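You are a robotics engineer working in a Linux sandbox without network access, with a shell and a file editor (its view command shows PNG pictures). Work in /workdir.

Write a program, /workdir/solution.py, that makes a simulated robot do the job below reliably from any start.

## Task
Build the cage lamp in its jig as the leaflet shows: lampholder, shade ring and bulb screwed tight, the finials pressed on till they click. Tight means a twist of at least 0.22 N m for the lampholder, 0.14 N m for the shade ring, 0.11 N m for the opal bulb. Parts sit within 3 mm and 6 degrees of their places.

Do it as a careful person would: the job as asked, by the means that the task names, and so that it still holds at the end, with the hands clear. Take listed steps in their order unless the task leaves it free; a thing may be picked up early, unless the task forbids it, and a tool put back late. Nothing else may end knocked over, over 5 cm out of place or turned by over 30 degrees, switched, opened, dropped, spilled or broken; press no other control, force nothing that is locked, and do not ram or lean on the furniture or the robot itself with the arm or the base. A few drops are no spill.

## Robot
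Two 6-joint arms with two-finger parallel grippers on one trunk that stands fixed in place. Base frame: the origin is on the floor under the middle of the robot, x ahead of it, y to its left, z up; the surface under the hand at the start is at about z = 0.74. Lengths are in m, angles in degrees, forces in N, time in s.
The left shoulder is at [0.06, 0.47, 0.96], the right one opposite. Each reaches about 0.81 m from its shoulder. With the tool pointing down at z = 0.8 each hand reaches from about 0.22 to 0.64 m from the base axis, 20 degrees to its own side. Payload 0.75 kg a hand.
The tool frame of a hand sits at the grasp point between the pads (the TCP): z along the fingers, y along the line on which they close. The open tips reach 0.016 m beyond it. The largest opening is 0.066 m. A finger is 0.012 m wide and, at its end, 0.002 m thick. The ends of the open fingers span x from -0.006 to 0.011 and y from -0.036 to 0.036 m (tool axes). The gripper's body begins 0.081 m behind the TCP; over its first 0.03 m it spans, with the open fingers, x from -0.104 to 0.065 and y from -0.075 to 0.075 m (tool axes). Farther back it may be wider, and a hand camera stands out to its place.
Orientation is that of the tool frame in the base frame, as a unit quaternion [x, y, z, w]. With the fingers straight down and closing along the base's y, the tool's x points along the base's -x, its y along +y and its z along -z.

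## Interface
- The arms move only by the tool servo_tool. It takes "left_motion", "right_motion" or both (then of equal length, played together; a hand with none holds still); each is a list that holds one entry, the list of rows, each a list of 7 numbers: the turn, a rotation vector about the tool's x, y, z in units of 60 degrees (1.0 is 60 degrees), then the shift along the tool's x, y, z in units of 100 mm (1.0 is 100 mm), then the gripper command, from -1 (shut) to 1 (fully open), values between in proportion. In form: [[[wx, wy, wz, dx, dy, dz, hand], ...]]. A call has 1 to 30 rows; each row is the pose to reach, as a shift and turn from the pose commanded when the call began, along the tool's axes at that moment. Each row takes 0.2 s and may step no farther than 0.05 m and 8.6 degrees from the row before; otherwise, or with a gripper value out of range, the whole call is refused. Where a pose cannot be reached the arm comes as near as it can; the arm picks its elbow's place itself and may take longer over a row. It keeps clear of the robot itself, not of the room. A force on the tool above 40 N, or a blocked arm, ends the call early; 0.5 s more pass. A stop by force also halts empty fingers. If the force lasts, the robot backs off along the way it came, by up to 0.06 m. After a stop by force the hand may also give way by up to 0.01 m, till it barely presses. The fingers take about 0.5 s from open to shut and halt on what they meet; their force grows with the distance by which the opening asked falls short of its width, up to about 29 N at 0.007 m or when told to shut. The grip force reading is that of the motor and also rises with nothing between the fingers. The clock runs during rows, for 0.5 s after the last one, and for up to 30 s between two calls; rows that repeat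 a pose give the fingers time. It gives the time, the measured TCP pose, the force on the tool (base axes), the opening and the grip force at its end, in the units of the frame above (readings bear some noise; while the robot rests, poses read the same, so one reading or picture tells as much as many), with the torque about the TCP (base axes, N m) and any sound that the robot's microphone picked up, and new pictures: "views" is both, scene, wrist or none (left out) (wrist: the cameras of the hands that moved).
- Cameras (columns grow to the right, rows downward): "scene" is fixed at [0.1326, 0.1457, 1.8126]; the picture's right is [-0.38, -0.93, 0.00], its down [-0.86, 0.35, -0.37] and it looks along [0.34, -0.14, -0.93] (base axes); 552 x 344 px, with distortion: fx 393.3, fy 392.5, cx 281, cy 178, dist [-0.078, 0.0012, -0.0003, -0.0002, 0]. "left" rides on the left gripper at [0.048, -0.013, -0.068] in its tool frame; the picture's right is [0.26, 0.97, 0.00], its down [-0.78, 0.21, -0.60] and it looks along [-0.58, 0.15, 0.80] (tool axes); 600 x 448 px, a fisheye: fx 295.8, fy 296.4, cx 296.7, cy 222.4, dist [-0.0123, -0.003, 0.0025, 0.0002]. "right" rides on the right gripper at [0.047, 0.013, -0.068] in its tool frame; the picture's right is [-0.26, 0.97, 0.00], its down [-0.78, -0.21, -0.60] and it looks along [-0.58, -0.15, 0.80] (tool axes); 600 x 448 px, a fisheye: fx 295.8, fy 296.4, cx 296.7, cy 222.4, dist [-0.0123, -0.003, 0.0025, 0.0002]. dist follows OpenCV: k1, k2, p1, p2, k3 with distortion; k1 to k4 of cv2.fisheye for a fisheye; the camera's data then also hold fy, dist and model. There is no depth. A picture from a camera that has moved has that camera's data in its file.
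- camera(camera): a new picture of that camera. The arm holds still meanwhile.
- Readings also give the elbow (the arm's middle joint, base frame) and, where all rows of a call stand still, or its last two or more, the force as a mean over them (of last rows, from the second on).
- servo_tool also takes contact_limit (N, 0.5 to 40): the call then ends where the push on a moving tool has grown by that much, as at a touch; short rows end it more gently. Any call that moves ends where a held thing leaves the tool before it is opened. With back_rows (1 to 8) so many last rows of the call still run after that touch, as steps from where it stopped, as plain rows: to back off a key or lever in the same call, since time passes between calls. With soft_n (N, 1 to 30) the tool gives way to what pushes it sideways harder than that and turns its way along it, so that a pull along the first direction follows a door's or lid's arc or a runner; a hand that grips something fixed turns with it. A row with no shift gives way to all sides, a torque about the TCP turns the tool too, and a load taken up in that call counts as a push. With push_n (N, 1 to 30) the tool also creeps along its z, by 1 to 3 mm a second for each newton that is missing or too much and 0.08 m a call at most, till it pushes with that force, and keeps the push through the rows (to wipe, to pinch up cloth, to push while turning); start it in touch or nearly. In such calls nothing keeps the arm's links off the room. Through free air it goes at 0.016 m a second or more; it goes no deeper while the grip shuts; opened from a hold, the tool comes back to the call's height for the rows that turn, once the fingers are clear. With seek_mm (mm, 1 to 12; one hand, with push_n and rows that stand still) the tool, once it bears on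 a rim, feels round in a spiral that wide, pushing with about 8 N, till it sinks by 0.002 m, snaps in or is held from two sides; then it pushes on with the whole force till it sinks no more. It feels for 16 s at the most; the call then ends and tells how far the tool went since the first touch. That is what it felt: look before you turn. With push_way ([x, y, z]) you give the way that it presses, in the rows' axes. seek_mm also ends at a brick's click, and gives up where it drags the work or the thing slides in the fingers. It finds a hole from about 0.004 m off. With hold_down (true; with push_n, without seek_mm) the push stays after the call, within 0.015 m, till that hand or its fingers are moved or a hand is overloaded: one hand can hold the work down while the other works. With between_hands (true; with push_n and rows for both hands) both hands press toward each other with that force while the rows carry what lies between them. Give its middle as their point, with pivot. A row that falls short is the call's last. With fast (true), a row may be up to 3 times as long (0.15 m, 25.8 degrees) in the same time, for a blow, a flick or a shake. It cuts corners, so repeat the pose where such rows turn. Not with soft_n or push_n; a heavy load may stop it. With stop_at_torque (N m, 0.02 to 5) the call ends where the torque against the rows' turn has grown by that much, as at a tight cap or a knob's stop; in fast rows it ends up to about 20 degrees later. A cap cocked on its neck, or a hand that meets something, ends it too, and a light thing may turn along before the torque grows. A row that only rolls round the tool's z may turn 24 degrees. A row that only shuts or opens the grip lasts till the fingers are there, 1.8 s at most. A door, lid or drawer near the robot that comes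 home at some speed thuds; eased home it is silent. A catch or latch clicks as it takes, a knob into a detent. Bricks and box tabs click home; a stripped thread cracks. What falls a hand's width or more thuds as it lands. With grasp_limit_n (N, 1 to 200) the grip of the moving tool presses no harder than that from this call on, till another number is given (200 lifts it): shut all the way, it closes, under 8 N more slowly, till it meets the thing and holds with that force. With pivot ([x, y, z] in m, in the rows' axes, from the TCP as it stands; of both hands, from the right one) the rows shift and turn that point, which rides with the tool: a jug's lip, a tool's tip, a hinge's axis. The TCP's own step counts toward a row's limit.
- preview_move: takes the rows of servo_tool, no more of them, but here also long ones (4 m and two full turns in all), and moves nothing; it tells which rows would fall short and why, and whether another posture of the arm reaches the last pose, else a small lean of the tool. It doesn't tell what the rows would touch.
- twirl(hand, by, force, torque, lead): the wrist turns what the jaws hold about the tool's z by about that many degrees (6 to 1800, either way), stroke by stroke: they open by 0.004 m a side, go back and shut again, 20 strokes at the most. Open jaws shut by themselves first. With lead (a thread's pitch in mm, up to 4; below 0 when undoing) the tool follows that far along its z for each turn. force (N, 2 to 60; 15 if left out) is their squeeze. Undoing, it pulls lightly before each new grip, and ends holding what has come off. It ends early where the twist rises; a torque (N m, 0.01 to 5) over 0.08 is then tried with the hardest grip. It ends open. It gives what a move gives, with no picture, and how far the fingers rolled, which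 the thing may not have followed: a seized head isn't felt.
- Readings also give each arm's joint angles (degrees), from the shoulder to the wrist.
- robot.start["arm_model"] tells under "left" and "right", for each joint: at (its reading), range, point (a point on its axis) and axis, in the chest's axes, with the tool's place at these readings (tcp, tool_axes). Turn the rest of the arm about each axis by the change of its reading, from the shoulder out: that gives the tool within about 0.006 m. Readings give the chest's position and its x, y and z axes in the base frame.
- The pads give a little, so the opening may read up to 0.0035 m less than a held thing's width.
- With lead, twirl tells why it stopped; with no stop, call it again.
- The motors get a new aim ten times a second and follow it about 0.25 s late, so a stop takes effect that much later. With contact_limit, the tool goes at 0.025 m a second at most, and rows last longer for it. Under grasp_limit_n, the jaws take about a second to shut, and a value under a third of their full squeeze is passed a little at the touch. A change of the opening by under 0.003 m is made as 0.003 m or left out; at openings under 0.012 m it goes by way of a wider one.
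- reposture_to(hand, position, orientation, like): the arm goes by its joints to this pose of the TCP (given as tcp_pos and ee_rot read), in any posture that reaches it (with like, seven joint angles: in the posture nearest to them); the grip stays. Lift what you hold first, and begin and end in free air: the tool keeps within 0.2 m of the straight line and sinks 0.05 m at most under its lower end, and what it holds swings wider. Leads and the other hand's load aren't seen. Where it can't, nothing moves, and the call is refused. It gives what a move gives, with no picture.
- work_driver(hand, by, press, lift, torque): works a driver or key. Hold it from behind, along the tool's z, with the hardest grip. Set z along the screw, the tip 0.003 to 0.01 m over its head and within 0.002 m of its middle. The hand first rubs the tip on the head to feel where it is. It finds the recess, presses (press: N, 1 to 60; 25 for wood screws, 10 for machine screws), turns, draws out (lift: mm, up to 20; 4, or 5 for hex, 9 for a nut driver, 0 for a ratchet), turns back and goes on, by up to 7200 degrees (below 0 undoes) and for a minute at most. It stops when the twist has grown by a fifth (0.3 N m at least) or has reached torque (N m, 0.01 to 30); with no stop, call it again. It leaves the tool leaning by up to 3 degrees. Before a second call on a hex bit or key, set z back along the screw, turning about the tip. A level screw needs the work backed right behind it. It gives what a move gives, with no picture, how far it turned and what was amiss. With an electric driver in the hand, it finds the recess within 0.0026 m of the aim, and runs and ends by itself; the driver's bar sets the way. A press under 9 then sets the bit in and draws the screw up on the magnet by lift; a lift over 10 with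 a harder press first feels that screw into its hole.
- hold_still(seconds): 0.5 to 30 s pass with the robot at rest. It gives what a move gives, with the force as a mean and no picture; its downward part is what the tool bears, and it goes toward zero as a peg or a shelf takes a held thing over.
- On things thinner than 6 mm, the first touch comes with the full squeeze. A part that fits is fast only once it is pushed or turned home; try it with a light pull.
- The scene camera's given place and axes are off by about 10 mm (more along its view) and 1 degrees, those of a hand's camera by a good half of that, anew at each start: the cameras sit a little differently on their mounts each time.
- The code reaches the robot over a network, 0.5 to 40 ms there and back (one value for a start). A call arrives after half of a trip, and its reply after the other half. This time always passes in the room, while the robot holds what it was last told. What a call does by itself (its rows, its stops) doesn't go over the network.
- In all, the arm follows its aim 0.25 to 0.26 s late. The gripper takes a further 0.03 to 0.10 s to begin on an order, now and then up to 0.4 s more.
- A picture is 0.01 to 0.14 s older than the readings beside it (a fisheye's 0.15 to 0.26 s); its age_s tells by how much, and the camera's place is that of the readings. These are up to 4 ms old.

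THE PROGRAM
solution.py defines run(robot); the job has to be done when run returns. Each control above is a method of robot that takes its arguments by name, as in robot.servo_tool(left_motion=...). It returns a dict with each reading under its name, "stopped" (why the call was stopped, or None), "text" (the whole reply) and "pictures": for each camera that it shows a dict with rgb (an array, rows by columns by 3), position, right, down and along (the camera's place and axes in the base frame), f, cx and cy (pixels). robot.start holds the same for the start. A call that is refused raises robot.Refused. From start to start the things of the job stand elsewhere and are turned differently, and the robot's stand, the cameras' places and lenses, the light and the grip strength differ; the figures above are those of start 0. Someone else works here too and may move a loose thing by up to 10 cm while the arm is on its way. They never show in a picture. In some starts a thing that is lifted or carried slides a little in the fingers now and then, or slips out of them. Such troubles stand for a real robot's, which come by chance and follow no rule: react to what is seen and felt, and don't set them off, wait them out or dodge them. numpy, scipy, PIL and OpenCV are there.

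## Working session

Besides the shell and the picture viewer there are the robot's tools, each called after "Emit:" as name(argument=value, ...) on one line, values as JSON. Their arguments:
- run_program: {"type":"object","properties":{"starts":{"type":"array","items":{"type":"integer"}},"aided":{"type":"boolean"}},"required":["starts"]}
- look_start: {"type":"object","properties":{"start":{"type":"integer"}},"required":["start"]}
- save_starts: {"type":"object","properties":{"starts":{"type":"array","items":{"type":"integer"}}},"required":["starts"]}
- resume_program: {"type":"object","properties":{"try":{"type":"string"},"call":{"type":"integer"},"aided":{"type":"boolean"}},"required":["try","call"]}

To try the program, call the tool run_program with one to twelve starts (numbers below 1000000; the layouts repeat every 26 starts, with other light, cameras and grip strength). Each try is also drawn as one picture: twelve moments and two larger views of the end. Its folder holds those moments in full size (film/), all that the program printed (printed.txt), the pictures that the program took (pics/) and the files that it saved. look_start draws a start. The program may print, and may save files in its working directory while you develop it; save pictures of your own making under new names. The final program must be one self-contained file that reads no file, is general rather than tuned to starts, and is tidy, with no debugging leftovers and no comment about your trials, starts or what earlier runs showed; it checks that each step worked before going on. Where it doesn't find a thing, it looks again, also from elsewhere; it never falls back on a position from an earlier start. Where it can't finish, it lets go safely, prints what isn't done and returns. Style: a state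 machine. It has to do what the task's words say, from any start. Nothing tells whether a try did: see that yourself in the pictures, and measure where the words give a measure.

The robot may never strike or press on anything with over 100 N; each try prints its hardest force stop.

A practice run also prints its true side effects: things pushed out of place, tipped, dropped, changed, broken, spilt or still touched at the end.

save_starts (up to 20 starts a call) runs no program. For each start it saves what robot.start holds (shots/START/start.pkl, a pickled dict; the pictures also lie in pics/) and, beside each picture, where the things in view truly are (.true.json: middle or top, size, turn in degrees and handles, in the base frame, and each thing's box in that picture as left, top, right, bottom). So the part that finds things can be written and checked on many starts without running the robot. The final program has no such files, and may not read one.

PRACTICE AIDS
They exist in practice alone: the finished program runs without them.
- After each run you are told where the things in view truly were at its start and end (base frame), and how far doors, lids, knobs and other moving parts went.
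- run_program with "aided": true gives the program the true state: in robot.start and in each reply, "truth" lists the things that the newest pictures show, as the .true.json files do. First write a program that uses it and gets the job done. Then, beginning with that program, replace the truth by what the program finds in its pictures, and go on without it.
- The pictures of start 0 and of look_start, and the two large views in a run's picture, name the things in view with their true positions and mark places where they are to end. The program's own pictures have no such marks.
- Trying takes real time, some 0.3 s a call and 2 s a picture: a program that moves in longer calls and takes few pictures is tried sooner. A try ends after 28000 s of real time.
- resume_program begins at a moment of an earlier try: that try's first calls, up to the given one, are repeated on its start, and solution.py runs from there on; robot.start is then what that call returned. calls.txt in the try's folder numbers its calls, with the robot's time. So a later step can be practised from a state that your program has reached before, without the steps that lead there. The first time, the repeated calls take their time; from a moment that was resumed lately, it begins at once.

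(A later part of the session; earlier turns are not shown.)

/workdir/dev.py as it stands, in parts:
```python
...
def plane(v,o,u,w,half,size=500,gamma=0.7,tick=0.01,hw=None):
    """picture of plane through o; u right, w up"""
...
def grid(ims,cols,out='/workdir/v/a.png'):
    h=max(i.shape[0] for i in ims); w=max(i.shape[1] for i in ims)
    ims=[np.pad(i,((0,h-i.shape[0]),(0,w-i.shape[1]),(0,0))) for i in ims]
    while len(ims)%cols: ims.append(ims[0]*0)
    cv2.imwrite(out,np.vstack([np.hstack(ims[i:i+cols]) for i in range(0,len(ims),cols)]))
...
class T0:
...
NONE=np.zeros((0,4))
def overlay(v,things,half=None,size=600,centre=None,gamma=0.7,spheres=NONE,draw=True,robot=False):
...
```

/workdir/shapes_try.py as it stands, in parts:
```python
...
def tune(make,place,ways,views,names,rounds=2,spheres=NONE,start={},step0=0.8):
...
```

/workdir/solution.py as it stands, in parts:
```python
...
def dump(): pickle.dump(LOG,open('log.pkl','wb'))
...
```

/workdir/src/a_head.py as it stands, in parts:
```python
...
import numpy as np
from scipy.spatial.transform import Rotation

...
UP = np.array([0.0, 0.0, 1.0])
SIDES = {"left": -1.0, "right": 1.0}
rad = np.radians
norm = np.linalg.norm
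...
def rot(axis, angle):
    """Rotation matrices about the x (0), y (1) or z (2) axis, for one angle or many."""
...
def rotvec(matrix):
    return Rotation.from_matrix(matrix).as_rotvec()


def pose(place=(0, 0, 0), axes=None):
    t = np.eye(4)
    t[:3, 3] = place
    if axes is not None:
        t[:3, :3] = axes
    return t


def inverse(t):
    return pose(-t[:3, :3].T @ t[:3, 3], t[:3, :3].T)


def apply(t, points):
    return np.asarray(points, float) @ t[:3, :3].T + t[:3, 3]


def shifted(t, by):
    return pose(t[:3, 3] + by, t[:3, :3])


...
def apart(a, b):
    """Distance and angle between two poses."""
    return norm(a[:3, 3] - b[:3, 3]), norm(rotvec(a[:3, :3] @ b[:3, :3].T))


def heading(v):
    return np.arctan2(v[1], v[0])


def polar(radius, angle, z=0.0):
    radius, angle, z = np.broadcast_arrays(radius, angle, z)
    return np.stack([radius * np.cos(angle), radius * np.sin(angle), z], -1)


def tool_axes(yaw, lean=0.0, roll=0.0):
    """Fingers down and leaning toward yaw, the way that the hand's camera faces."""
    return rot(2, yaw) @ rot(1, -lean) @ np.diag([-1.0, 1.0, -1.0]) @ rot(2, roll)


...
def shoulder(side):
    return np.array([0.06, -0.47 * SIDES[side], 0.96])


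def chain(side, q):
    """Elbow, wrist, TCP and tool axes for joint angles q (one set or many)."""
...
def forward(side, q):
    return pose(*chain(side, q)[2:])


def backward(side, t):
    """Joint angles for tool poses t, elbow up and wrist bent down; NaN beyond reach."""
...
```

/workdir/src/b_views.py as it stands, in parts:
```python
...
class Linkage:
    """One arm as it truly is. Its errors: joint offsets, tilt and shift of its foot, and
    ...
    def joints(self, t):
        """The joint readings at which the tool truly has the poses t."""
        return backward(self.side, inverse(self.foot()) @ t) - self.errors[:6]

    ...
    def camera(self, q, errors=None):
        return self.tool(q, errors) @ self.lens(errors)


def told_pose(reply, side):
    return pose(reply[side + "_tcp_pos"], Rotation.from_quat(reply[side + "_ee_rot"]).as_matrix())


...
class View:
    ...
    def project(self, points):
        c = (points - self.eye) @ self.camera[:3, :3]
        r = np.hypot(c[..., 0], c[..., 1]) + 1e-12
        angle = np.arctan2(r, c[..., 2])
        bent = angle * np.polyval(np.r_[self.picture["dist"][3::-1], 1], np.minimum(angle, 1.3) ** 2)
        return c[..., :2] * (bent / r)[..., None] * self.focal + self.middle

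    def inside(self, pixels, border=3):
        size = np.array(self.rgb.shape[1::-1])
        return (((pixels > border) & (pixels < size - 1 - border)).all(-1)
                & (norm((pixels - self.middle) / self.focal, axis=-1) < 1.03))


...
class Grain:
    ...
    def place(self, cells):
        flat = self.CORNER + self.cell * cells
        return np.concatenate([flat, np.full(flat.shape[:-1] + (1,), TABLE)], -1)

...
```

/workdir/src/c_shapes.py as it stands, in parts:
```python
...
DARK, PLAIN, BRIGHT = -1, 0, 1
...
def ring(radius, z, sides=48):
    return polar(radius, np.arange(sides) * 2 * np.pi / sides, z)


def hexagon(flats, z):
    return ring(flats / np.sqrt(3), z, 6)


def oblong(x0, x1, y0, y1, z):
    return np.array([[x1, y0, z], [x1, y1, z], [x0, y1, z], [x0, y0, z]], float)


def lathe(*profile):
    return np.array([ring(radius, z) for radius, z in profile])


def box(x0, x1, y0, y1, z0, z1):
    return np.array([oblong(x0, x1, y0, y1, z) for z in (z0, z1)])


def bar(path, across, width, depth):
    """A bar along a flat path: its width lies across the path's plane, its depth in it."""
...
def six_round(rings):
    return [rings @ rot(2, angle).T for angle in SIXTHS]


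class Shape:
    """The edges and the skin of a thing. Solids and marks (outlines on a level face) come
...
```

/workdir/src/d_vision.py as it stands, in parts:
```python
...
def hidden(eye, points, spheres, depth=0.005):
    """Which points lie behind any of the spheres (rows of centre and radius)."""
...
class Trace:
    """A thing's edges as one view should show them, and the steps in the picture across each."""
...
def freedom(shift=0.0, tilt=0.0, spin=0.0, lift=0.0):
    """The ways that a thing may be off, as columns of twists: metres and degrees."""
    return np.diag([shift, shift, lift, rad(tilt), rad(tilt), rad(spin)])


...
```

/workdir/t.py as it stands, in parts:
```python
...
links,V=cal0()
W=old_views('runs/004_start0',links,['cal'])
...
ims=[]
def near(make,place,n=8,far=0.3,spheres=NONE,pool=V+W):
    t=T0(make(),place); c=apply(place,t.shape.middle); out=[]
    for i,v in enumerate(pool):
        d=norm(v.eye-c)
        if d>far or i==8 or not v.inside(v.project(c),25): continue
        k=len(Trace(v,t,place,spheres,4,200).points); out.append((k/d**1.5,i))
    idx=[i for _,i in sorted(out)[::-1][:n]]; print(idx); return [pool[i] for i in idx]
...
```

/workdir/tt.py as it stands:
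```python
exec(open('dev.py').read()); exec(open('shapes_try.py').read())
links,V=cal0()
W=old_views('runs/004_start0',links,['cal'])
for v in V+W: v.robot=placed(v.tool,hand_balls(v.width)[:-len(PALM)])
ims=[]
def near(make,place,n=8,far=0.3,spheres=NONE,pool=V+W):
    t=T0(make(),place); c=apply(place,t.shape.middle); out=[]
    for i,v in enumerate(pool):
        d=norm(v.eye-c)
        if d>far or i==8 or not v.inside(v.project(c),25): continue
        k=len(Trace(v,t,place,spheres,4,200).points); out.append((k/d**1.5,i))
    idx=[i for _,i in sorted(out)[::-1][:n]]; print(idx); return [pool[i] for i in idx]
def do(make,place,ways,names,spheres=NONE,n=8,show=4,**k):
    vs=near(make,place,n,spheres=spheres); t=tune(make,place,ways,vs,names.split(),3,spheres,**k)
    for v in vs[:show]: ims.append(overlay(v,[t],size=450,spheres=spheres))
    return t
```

View /workdir/v/a.png

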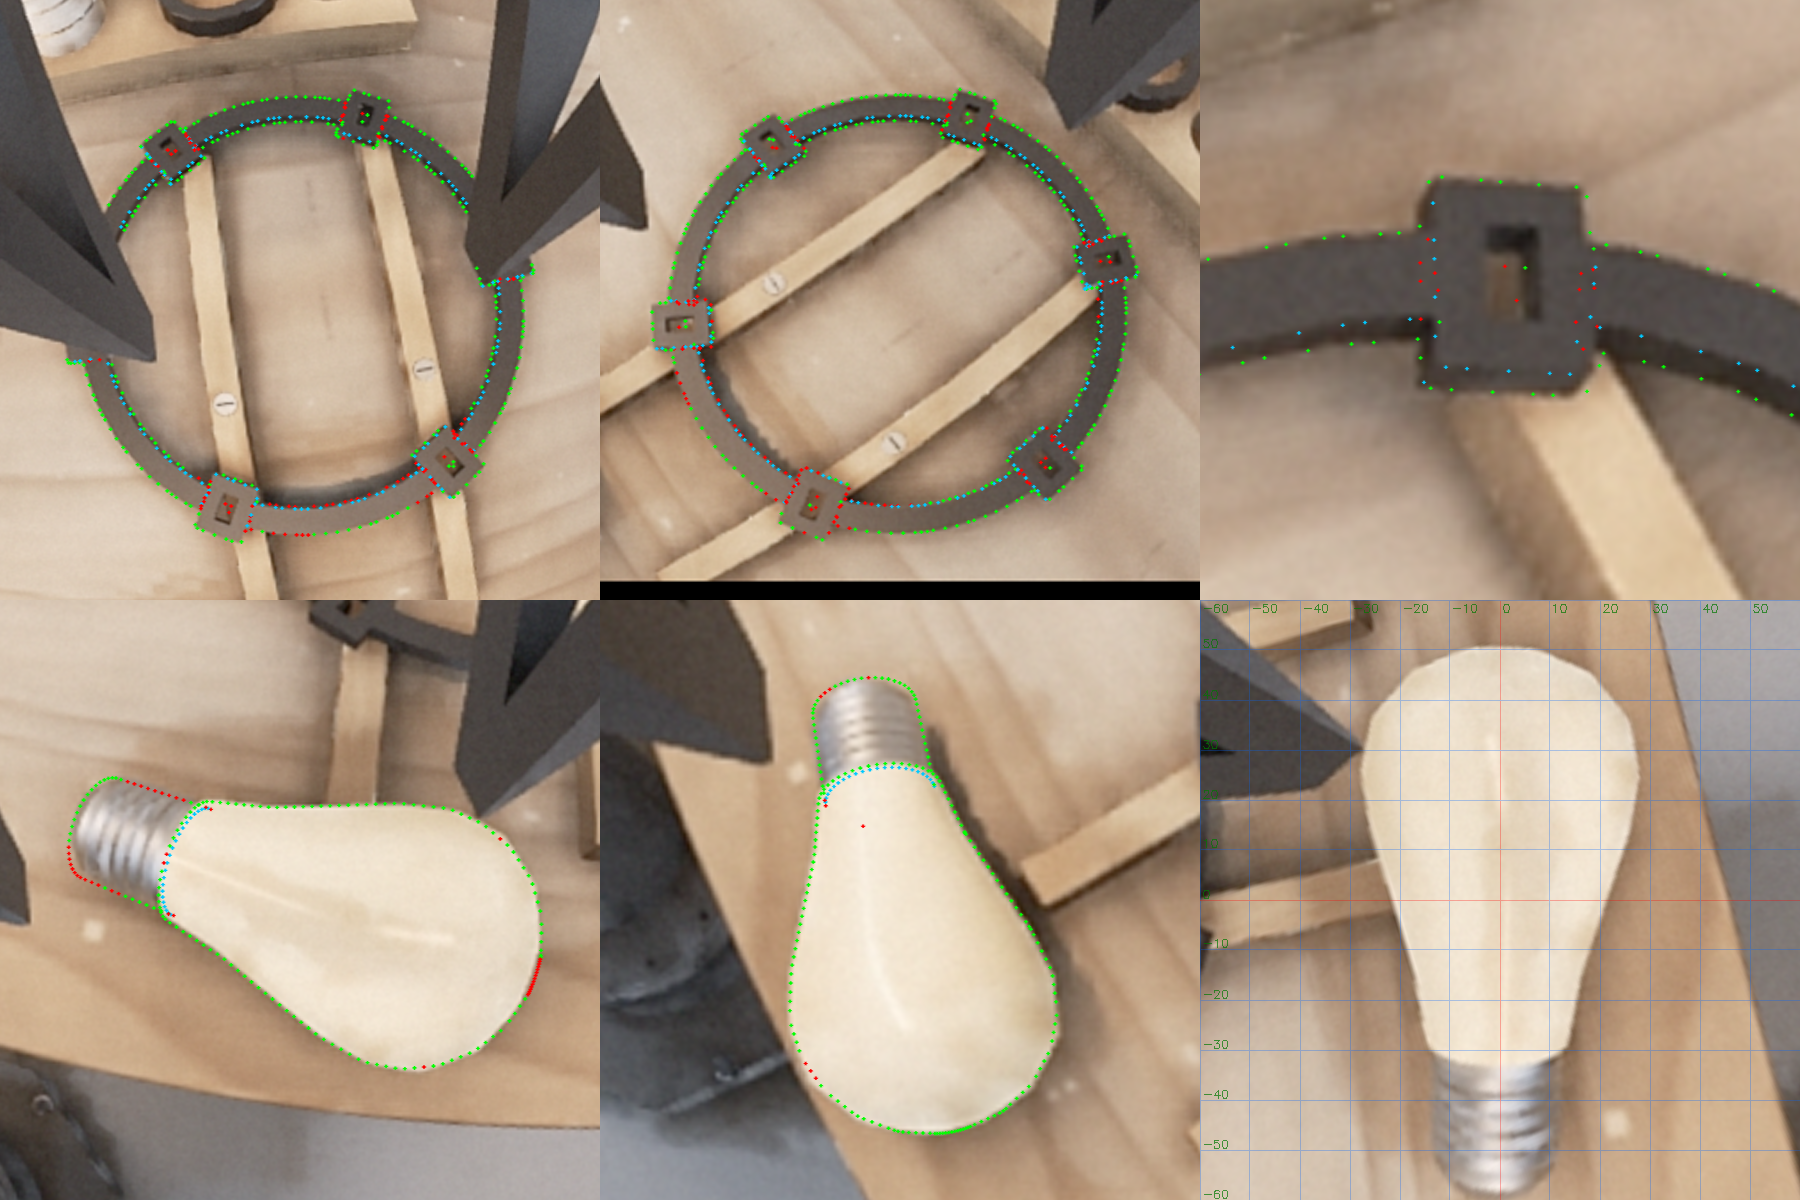

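```bash
cd /workdir; cp tt.py t.py; cat >> t.py <<'E'
rp=pose([.491,.119,.764],rot(1,rad(3)))
vs=near(rib,rp,8,0.35)
t=tune(rib,rp,freedom(.003,2,3,.001),vs,'z1 x2 z2 x3 z3 x4 z4 z5 w d c ch cw tc tw th p P'.split(),3,step0=1.2,start=dict(z1=27,x2=30,z2=47,x3=57,z3=121,x4=33,z4=156,z5=166,P=186))
v=V[10]
ims+=[overlay(v,[t],size=600),overlay(v,[t],size=600,half=30,centre=apply(t.place,[.033,0,.172]),draw=False),overlay(v,[t],size=600,half=30,centre=apply(t.place,[0,0,.005]),draw=False)]
v=V[13]
t2=T0(t.shape,shifted(t.place,[-.002,.25,0])); t2.place=Fit([(t2,freedom(.002,1,2,.001))],[V[13],V[12],V[14]],lambda t:NONE).places[0]
ims+=[overlay(v,[t2],size=600),plane(v,apply(t2.place,[.033,0,.172]),t2.place[:3,0],t2.place[:3,2],0.02,size=600,tick=0.005),overlay(V[14],[t2],size=600,half=30,centre=apply(t2.place,[.033,-.05,.172]),draw=False)]
grid(ims,3)
E
python t.py
```

```text
[10, 15, 54, 78, 58, 74, 79, 87]
rib {'z1': 27.17, 'x2': 30.31, 'z2': 47.47, 'x3': 57.07, 'z3': 119.45, 'x4': 32.33, 'z4': 155.46, 'z5': 166.9, 'w': 4.32, 'd': 4.69, 'c': 7.72, 'ch': 5.65, 'cw': 5.11, 'tc': 6.97, 'tw': 1.86, 'th': 4.23, 'p': 1.8, 'P': 185.27} at [490.94 120.32 766.08] [-0.03  3.34  0.51] support 0.84 [1456] [0.26 0.24 0.27 1.36 1.06 3.52]
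```

View /workdir/v/a.png

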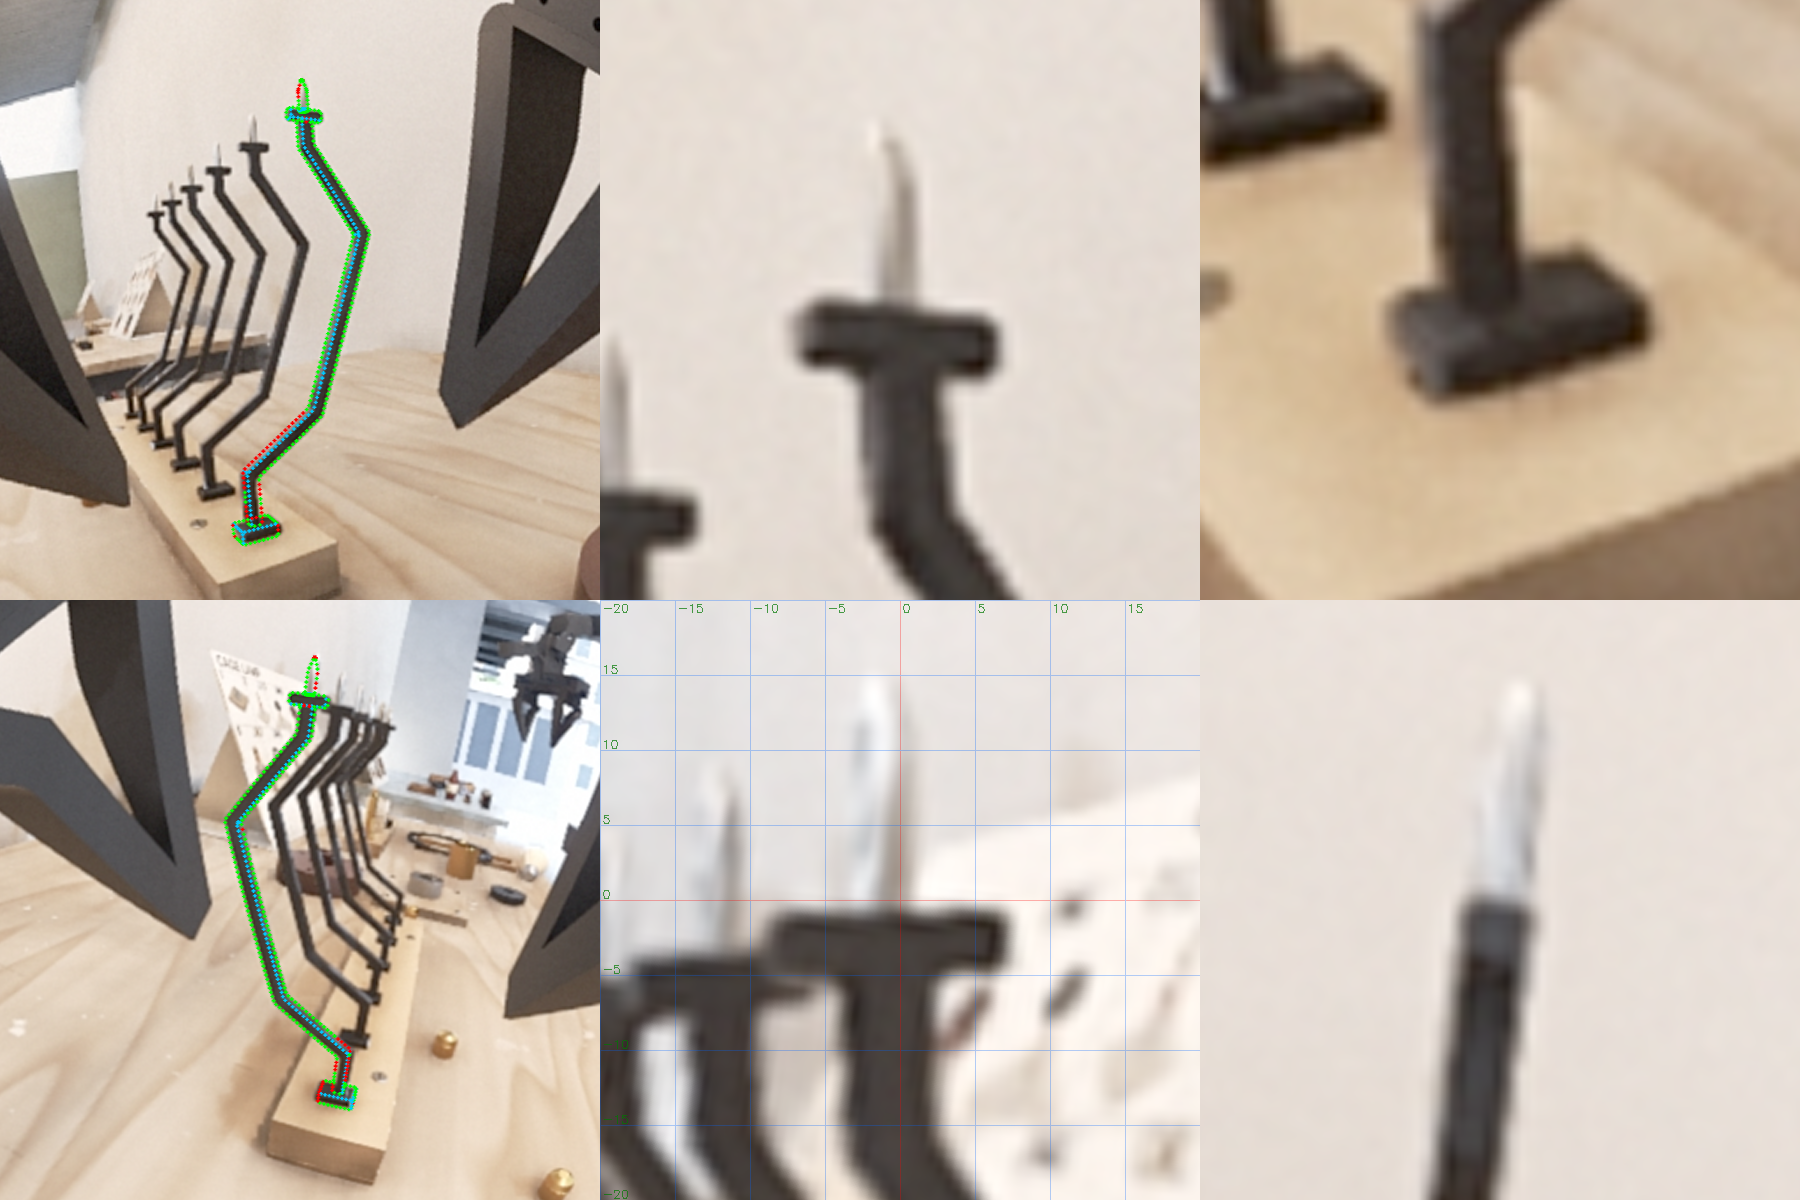

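```bash
cd /workdir; cp tt.py t.py; cat >> t.py <<'E'
J=pose([.47087,-.04488,.74],rot(2,rad(0.54)))
def prack(x0=80,x1=130,y0=-410,y1=-165,h=24,x=105,y=-381,r=13.5): return Shape([(box(x0,x1,y0,y1,0,h),PLAIN)],[(ring(r,h,24)+[x,y,0],DARK)])
def rrack(x0=0,x1=42,y0=135,y1=445,h=24): return Shape([(box(x0,x1,y0,y1,0,h),PLAIN)])
def rails(x0=-190,x1=0,a=-320,b=-385,w=5,h=12): return Shape([(box(x0,x1,y-w,y+w,0,h),PLAIN) for y in (a,b)])
def tv(v,c,half,**k): return plane(v,apply(J,c),-J[:3,1],J[:3,0],half,size=600,**k)
ims+=[tv(V[20] if 0 else W[3],[.1,-.29,.024],.15),tv(V[3],[-.08,-.35,.012],.15),tv(V[12],[.02,.3,.024],.18)]
def best(c,n=1):
    p=apply(J,c); return sorted([v for v in W if v.inside(v.project(p),90) and not hidden(v.eye,p[None],v.robot)[0]],key=lambda v:norm((v.eye-p)[:2])+0.3*norm(v.eye-p))[:n]
ims+=[tv(best([.1,-.29,.024])[0],[.1,-.29,.024],.15),tv(best([-.08,-.35,.012])[0],[-.08,-.35,.012],.15),tv(best([.02,.3,.024])[0],[.02,.3,.024],.18)]
grid(ims,3)
E
python t.py
```

```text
(no output)
```

View /workdir/v/a.png

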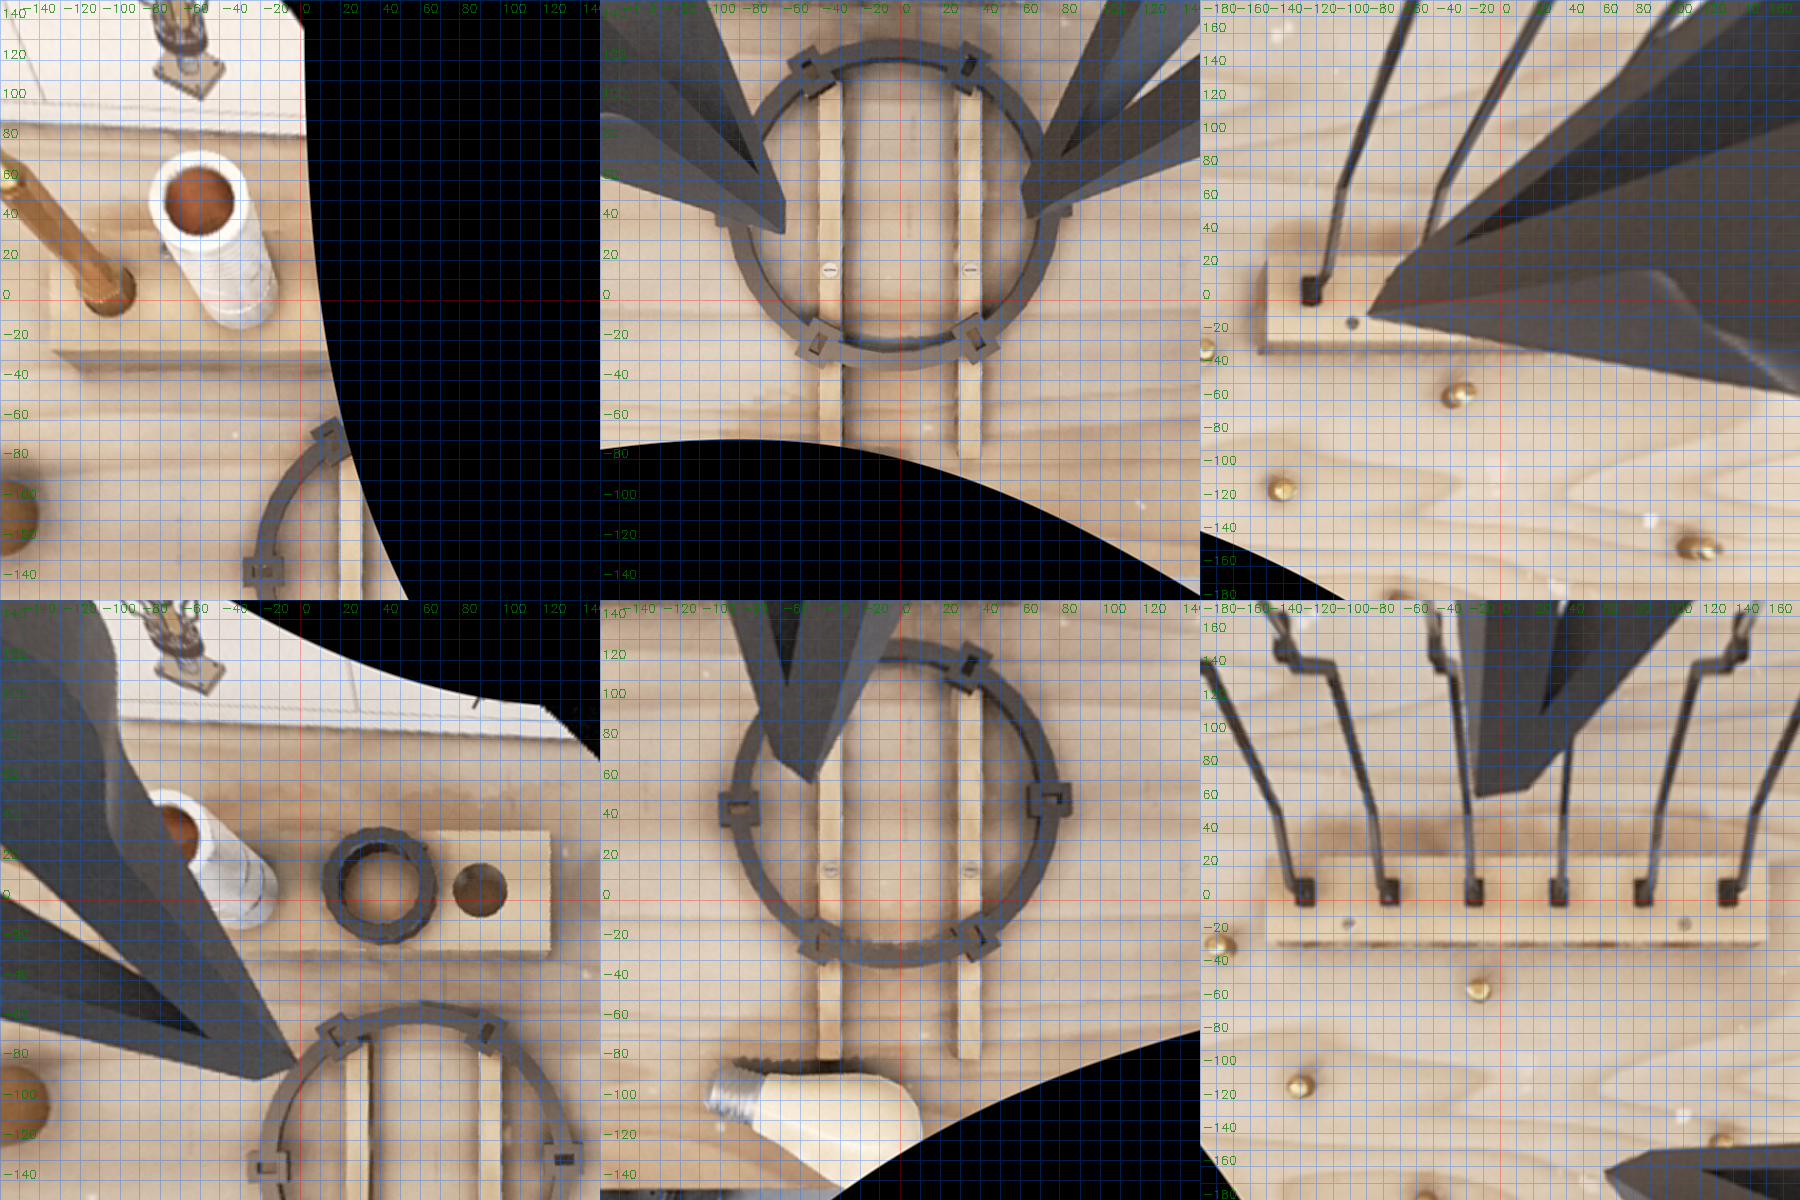

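```bash
cd /workdir; cp tt.py t.py; cat >> t.py <<'E'
J=pose([.47087,-.04488,.74],rot(2,rad(0.54)))
def leaf(x=0,w=210,h=297,t=2): return Shape([(box(x,x+t,-w,w,0,h),BRIGHT)],spacing=6)
lp=J@pose([.205,-.295,0.0],rot(2,rad(-2))@rot(1,rad(17)))
c=apply(lp,[0,0,.15])
vs=sorted([v for v in W+V[:8] if v.inside(v.project(c),10)],key=lambda v:-len(Trace(v,T0(leaf(),lp),lp,NONE,4).points))[:10]
t=tune(leaf,lp,freedom(.012,3,2,.002),vs,'w h'.split(),3,step0=4)
print(inverse(J)@t.place*1e3)
for v in vs[:3]: ims.append(overlay(v,[t],size=600,half=300,centre=v.eye+v.camera[:3,2]))
def rib(w=4.2,d=4.8,x1=-3,z1=29,x2=27,z2=49.5,x3=54,z3=121.5,x4=29,z4=157.5,z5=169,c=8,ch=4,cw=6,tc=7.5,tw=2,th=4,p=1.8,P=188):
    path=[(x1,0,ch),(x1,0,z1),(x2,0,z2),(x3,0,z3),(x4,0,z4),(x4,0,z5)]
    return Shape([(bar(path,(0,1,0),w,d),DARK),(box(-c,c,-cw,cw,0,ch),DARK),(box(x4-tc,x4+tc,-tw,tw,z5,z5+th),DARK),(lathe((p,z5+th),(p,P-5),(0.2,P))+[x4,0,0],PLAIN)],spacing=1.5)
for k in (0,5):
    rp=J@pose([.025,.165+.05*k,.024],rot(1,rad(3)))
    vs=near(rib,rp,6,0.3)
    t=tune(rib,rp,freedom(.0005,1,2,.0003),vs,'x1 z1 x2 z2 x3 z3 x4 z4 z5 w d c ch cw tc tw th'.split(),3,step0=0.8); print((inverse(J)@t.place)[:3,3]*1e3)
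    ims.append(overlay(vs[0],[t],size=600,half=30,centre=apply(t.place,[0,0,.012])))
grid(ims,3)
E
python t.py
```

```text
leaf {'w': 209.71, 'h': 301.44} at [ 673.79 -318.09  745.3 ] [ 0.54 29.99 -2.46] support 0.79 [1663] [0.36 0.47 0.35 1.2  2.56 0.98]
[[ 864.83   52.74  499.28  200.33]
 [ -46.66  998.61  -24.67 -275.11]
 [-499.88   -1.96  866.09    5.3 ]
 [   0.      0.      0.   1000.  ]]
[10, 15, 78, 87, 88, 91]
rib {'x1': -3.8, 'z1': 27.61, 'x2': 27.46, 'z2': 49.3, 'x3': 52.78, 'z3': 120.78, 'x4': 27.97, 'z4': 157.16, 'z5': 168.74, 'w': 4.28, 'd': 4.68, 'c': 7.93, 'ch': 5.84, 'cw': 5.32, 'tc': 7.39, 'tw': 2.14, 'th': 4.16} at [492.88 120.24 765.05] [-0.24  4.47  0.22] support 0.86 [875] [0.28 0.24 0.22 2.49 1.3  4.51]
[ 23.56 164.9   25.05]
[13, 14, 76, 12, 90, 15]
rib {'x1': -3.32, 'z1': 27.46, 'x2': 28.47, 'z2': 49.05, 'x3': 53.63, 'z3': 120.7, 'x4': 28.1, 'z4': 157.95, 'z5': 168.14, 'w': 4.36, 'd': 4.79, 'c': 7.78, 'ch': 5.66, 'cw': 5.57, 'tc': 7.53, 'tw': 1.99, 'th': 4.15} at [490.1  370.17 765.31] [-0.01  4.29  0.58] support 0.85 [953] [0.26 0.24 0.22 1.24 1.24 3.1 ]
[ 23.15 414.85  25.31]
```

View /workdir/v/a.png

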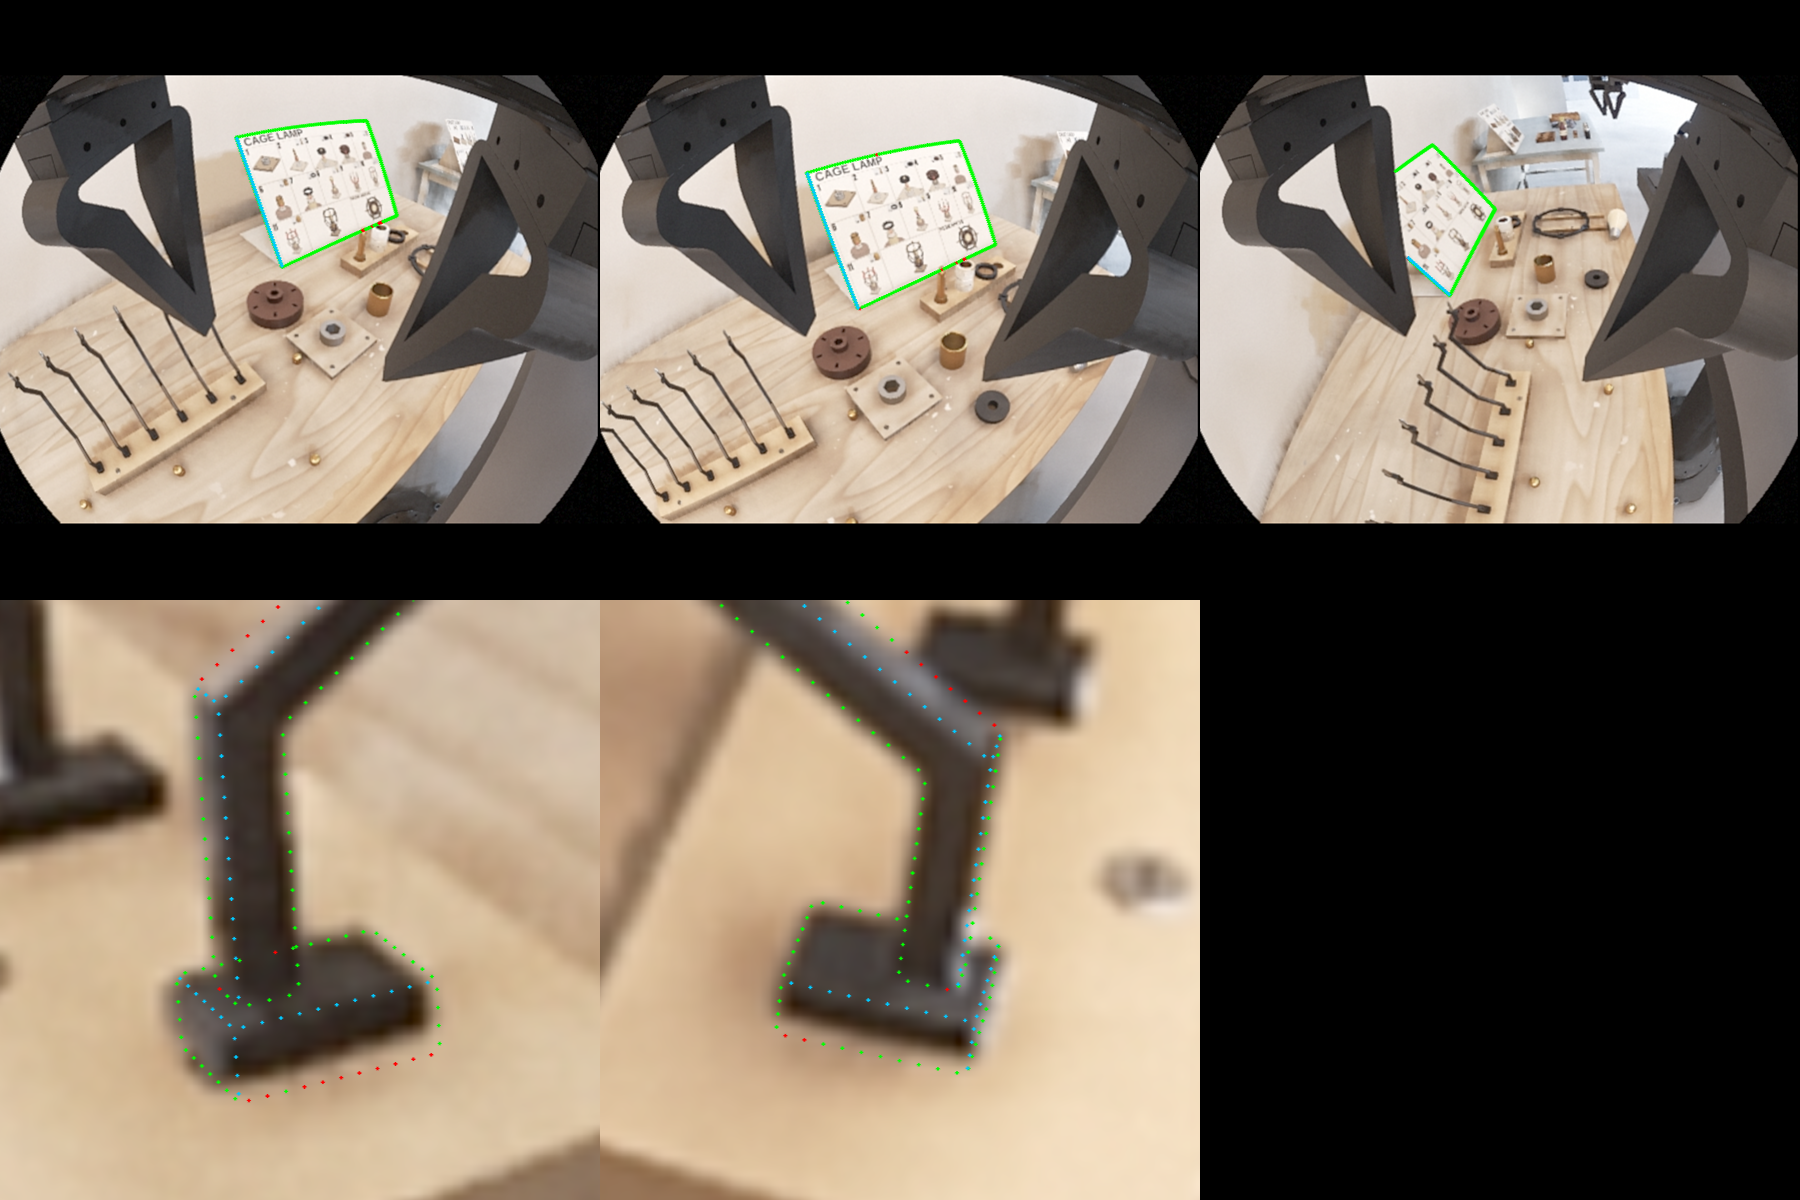

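```bash
cd /workdir
cat >> src/c_shapes.py <<'E'


RIB_PATH = np.array([(x, 0, z) for x, z in ((-3.5, 4), (-3.5, 25.8), (28, 47.4), (53.2, 119), (28, 155.7), (28, 166.7))])
DOME = [(27.3 * np.cos(a), 76.3 + 27.3 * np.sin(a)) for a in rad(np.arange(0, 81, 16))]
SLANT = pose((200, -275, 4), rot(2, rad(-3)) @ rot(1, rad(30)))

SHAPES = {
    "jig": lambda: Shape(
        [(box(-54.8, 54.8, -54.8, 54.8, 0, 11.8), PLAIN), (lathe((21, 11.8), (21, 33)), PLAIN)],
        [(hexagon(22.6, 33), DARK)] + [(ring(4, 12, 12) + [x, y, 0], PLAIN) for x in (-42, 42) for y in (-42, 42)]),
    "racks": lambda: Shape(
        [(box(75, 135, -415, -165, 0, 24), PLAIN), (box(-5, 45, 140, 440, 0, 24), PLAIN),
         (box(-160, 30, -321, -309, 0, 12), PLAIN), (box(-160, 30, -391, -379, 0, 12), PLAIN)], spacing=2.5),
    "leaflet": lambda: Shape([(apply(SLANT, box(0, 4, -210, 210, 0, 301)), BRIGHT)], spacing=6),
    "cord grip": lambda: Shape(
        [(np.array([hexagon(22, 0), hexagon(22, 26)]), DARK), (np.array([hexagon(13.6, 26), hexagon(13.6, 83.3)]), DARK),
         (lathe((5, 83.3), (5, 97.2)), DARK)], spacing=1.5),
    "collar": lambda: Shape([(lathe((26.8, 0), (26.8, 16)), DARK)], [(ring(8.3, 16, 24), DARK)]),
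    "hub": lambda: Shape(
        [(lathe((52, 0), (52, 26)), DARK), (lathe((14.5, 26), (14.5, 40)), PLAIN)],
        [(hexagon(14, 40), DARK)] + [(slot @ rot(2, rad(30)).T, DARK) for slot in six_round(oblong(35, 45, -2.6, 2.6, 26))]),
    "lampholder": lambda: Shape([(lathe((19, 0.3), (19, 55.4)), BRIGHT)], [(ring(13.4, 55.4, 32), DARK)]),
    "sleeve": lambda: Shape([(lathe((22, 0.3), (22, 49.2)), DARK)], [(ring(19.7, 49.2), DARK)]),
    "shade ring": lambda: Shape([(lathe((26.9, 0.3), (26.9, 11.4)), DARK)], [(ring(19.4, 11.4), PLAIN)]),
    "bulb": lambda: Shape([(lathe((12.7, 0), (12.7, 25)), PLAIN), (lathe((14.3, 25), (17.2, 40), (25.6, 66), *DOME), BRIGHT)]),
    "rib": lambda: Shape(
        [(bar(RIB_PATH, (0, 1, 0), 4.3, 4.75), DARK), (box(-7.8, 7.8, -5.5, 5.5, 0, 4), DARK),
         (box(-4.5, 4.5, -2, 2, -20, 0), DARK), (box(20.5, 35.5, -2, 2, 166.7, 170.8), DARK),
         (lathe((1.8, 170.8), (1.8, 181), (0.3, 186))[:, ::4] + [28, 0, 0], PLAIN)], spacing=1.5),
    "hoop": lambda: Shape(
        [(part, DARK) for part in six_round(bar(polar(76.3, np.linspace(0.11, rad(60) - 0.11, 8), 2.5), UP, 4.4, 9.3))
         + six_round(box(66, 86.8, -8.2, 8.2, 0.3, 4.7))],
        [(eye, DARK) for eye in six_round(oblong(71.2, 81.6, -2.7, 2.7, 4.7))]),
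    "finial": lambda: Shape([(lathe((7.4, 0), (7.4, 10.8), (3, 16.2))[:, ::2], DARK)], spacing=1.2),
}
E
cat > src/e_arm.py <<'E'
# -------------------------------------------------------------------- arms

LOWEST, HIGHEST = rad([-150, -95, 30, -165, 12, -168]), rad([150, 66, 165, 165, 115, 168])
LEVERS = np.array([0.6, 0.6, 0.45, 0.15, 0.25, 0.12])
OPEN = 0.066


def jacobian(side, q):
    """How the TCP's shift and turn follow from the joints."""
    place, axes = chain(side, q + 1e-6 * np.vstack([np.zeros(6), np.eye(6)]))[2:]
    return np.hstack([place[1:] - place[0], rotvec(axes[1:] @ axes[0].T)]).T / 1e-6


def miss(target, t):
    """The twist that takes the pose t to the target."""
    return np.r_[target[:3, 3] - t[:3, 3], rotvec(target[:3, :3] @ t[:3, :3].T)]


class Arm:
    """Moves one arm. Each joint sticks until its aim leads it by the edge of a friction band,
    so aims are set ahead by that edge while it moves and in the band's middle at rest."""

    STIFFNESS = np.array([43.0, 220.0, 227.0, 60.0, 37.0, 10.0])

    def __init__(self, cell, side):
        self.cell, self.side = cell, side
        self.linkage = Linkage(side)
        self.middle = rad([0, -0.5, 0, 0, 0, 0])
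        self.band = rad([0.15, 0.95, 0.55, 0.3, 0.33, 0.3])
        self.opening, self.load, self.grip = OPEN, None, None
        self.q = self.aim = self.width = self.force = self.torque = None

    @property
    def tool(self):
        return self.linkage.tool(self.q)

    def read(self, reply):
        self.q = backward(self.side, told_pose(reply, self.side))
        self.width = reply[self.side + "_width"]
        self.force, self.torque = (np.array(reply[self.side + key]) for key in ("_ft_force", "_torque"))
        if self.load:
            self.load.place = self.tool @ self.grip

    def take_aim(self):
        """Puts the commanded pose, which no reading tells, at a known place."""
        self.aim = np.clip(self.q, LOWEST, HIGHEST) + self.middle
        t = forward(self.side, self.aim)
        self.cell.call("reposture_to", hand=self.side, position=t[:3, 3].tolist(),
                       orientation=Rotation.from_matrix(t[:3, :3]).as_quat().tolist(),
                       like=np.insert(np.degrees(self.aim), 2, 0).tolist())

    def play(self, aims, **options):
        """Runs through joint aims, one a row. Returns why the robot stopped short, if it did."""
        steps = []
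        for before, aim in zip([self.aim] + list(aims), aims):
            far, wide = apart(forward(self.side, before), forward(self.side, aim))
            count = int(max(far / 0.047, wide / rad(8.2))) + 1
            steps += list(np.linspace(before, aim, count + 1)[1:])
        for part in np.array_split(np.array(steps), -(-len(steps) // 30)):
            origin = inverse(forward(self.side, self.aim))
            moves = [origin @ forward(self.side, aim) for aim in part]
            rows = [np.r_[rotvec(t[:3, :3]) / rad(60), t[:3, 3] / 0.1, 2 * self.opening / OPEN - 1].tolist() for t in moves]
            reply = self.cell.call("servo_tool", **{self.side + "_motion": [rows]}, **options)
            self.aim = part[-1]
            if reply["stopped"]:
                self.take_aim()
                return reply["stopped"]
        return None

    def lead(self, steps):
        return self.middle + self.band * np.clip(steps / rad(0.01), -1, 1)

    def follow(self, path, pace=0.035, **options):
        """Follows a path of joint angles from where the arm is, at up to pace metres a row."""
        path = np.vstack([self.q, path])
        length = np.r_[0, np.cumsum(norm(np.diff(path, axis=0) * [0.55, 0.55, 0.4, 0.25, 0.3, 0.25], axis=1))]
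        count = int(1.2 * length[-1] / pace) + 1
        shares = np.linspace(0, 1, count + 1)
        shares -= 0.5 * np.sin(2 * np.pi * shares) / (2 * np.pi)
        points = np.array([np.interp(shares * length[-1], length, column) for column in path.T]).T
        aims = list(points[1:] + self.lead(np.diff(points, axis=0)))
        return self.play(aims + aims[-1:] * 2 + [path[-1] + self.middle], **options)
E
cat > exp/m1.py <<'E'
import time,pickle
class Cell:
    def __init__(s,robot):
        s.robot=robot; s.arms={k:Arm(s,k) for k in SIDES}; s.log=[]
        for a in s.arms.values(): a.read(robot.start)
    def call(s,name,**k):
        t=time.time(); r=getattr(s.robot,name)(**k); s.dt=time.time()-t; s.reply=r
        for a in s.arms.values(): a.read(r)
        s.log.append(dict(name=name,dt=s.dt,t=r['time_s'],n=len(list(k.values())[0][0]),stopped=r['stopped']))
        return r
def run(robot):
    np.set_printoptions(linewidth=200,suppress=True,precision=2)
    c=Cell(robot); rng=np.random.default_rng(0); D=[]
    try:
        for a in c.arms.values():
            q=a.q.copy(); a.take_aim(); print(a.side,c.reply['text'][:200].replace('\n','|'),'moved',np.degrees(a.q-q),'lag',np.degrees(a.aim-a.q),c.dt)
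        for side in ('left','right'):
            a=c.arms[side]; s=SIDES[side]; o=c.arms['left' if side=='right' else 'right']
            o.follow([backward(o.side,pose([0.28,0.45*s,1.1],tool_axes(0)))])
            n=0
            while n<14:
                p=np.array([rng.uniform(.33,.42) if side=='left' else rng.uniform(.33,.5),-s*rng.uniform(-0.05,0.05 if side=='left' else .25),rng.uniform(0.88,1.02)])
                if side=='left': p[2]+=0.1
                y=heading(p-shoulder(side))+rad(rng.uniform(-40,40)); t=pose(p,tool_axes(y,rad(rng.uniform(0,40)))); q=backward(side,t)
                if not((q>LOWEST)&(q<HIGHEST)).all(): continue
                n+=1
                q0=a.q.copy(); a.follow([q]); D.append((side,'go',q0,q,a.middle+a.band*np.sign(q-q0),a.q.copy(),a.force,a.torque))
                for k in range(8):
                    q0=a.q.copy()
                    d=rad(rng.choice([-1,1],6)*rng.uniform(0.15,0.5,6)); qq=q0+d
                    lead=a.middle+a.band*np.sign(d); hold=(1,2,3,2)[k%4]
                    a.play([qq+lead]*hold+[qq+a.middle]); D.append((side,hold,q0,qq,lead,a.q.copy(),a.force,a.torque))
                q0=a.q.copy(); a.play([a.aim]*10); D.append((side,'rest',q0,a.aim-a.middle,a.middle,a.q.copy(),a.force,a.torque))
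    finally:
        pickle.dump((D,c.log),open('log.pkl','wb'))
E
cat > mk.sh <<'E'
#!/bin/bash
# mk.sh files... -> solution.py
cd /workdir; python - "$@" <<'P'
import sys
open('solution.py','w').write('\n\n'.join(open(f).read().rstrip('\n')+'\n' for f in sys.argv[1:]))
P
E
chmod +x mk.sh; sed -i 's/^from scipy.spatial.transform import Rotation/from scipy.sparse.csgraph import dijkstra\nfrom scipy.spatial import cKDTree\nfrom scipy.spatial.transform import Rotation/' src/a_head.py; ./mk.sh src/a_head.py src/b_views.py src/e_arm.py exp/m1.py
```

```text
(no output)
```

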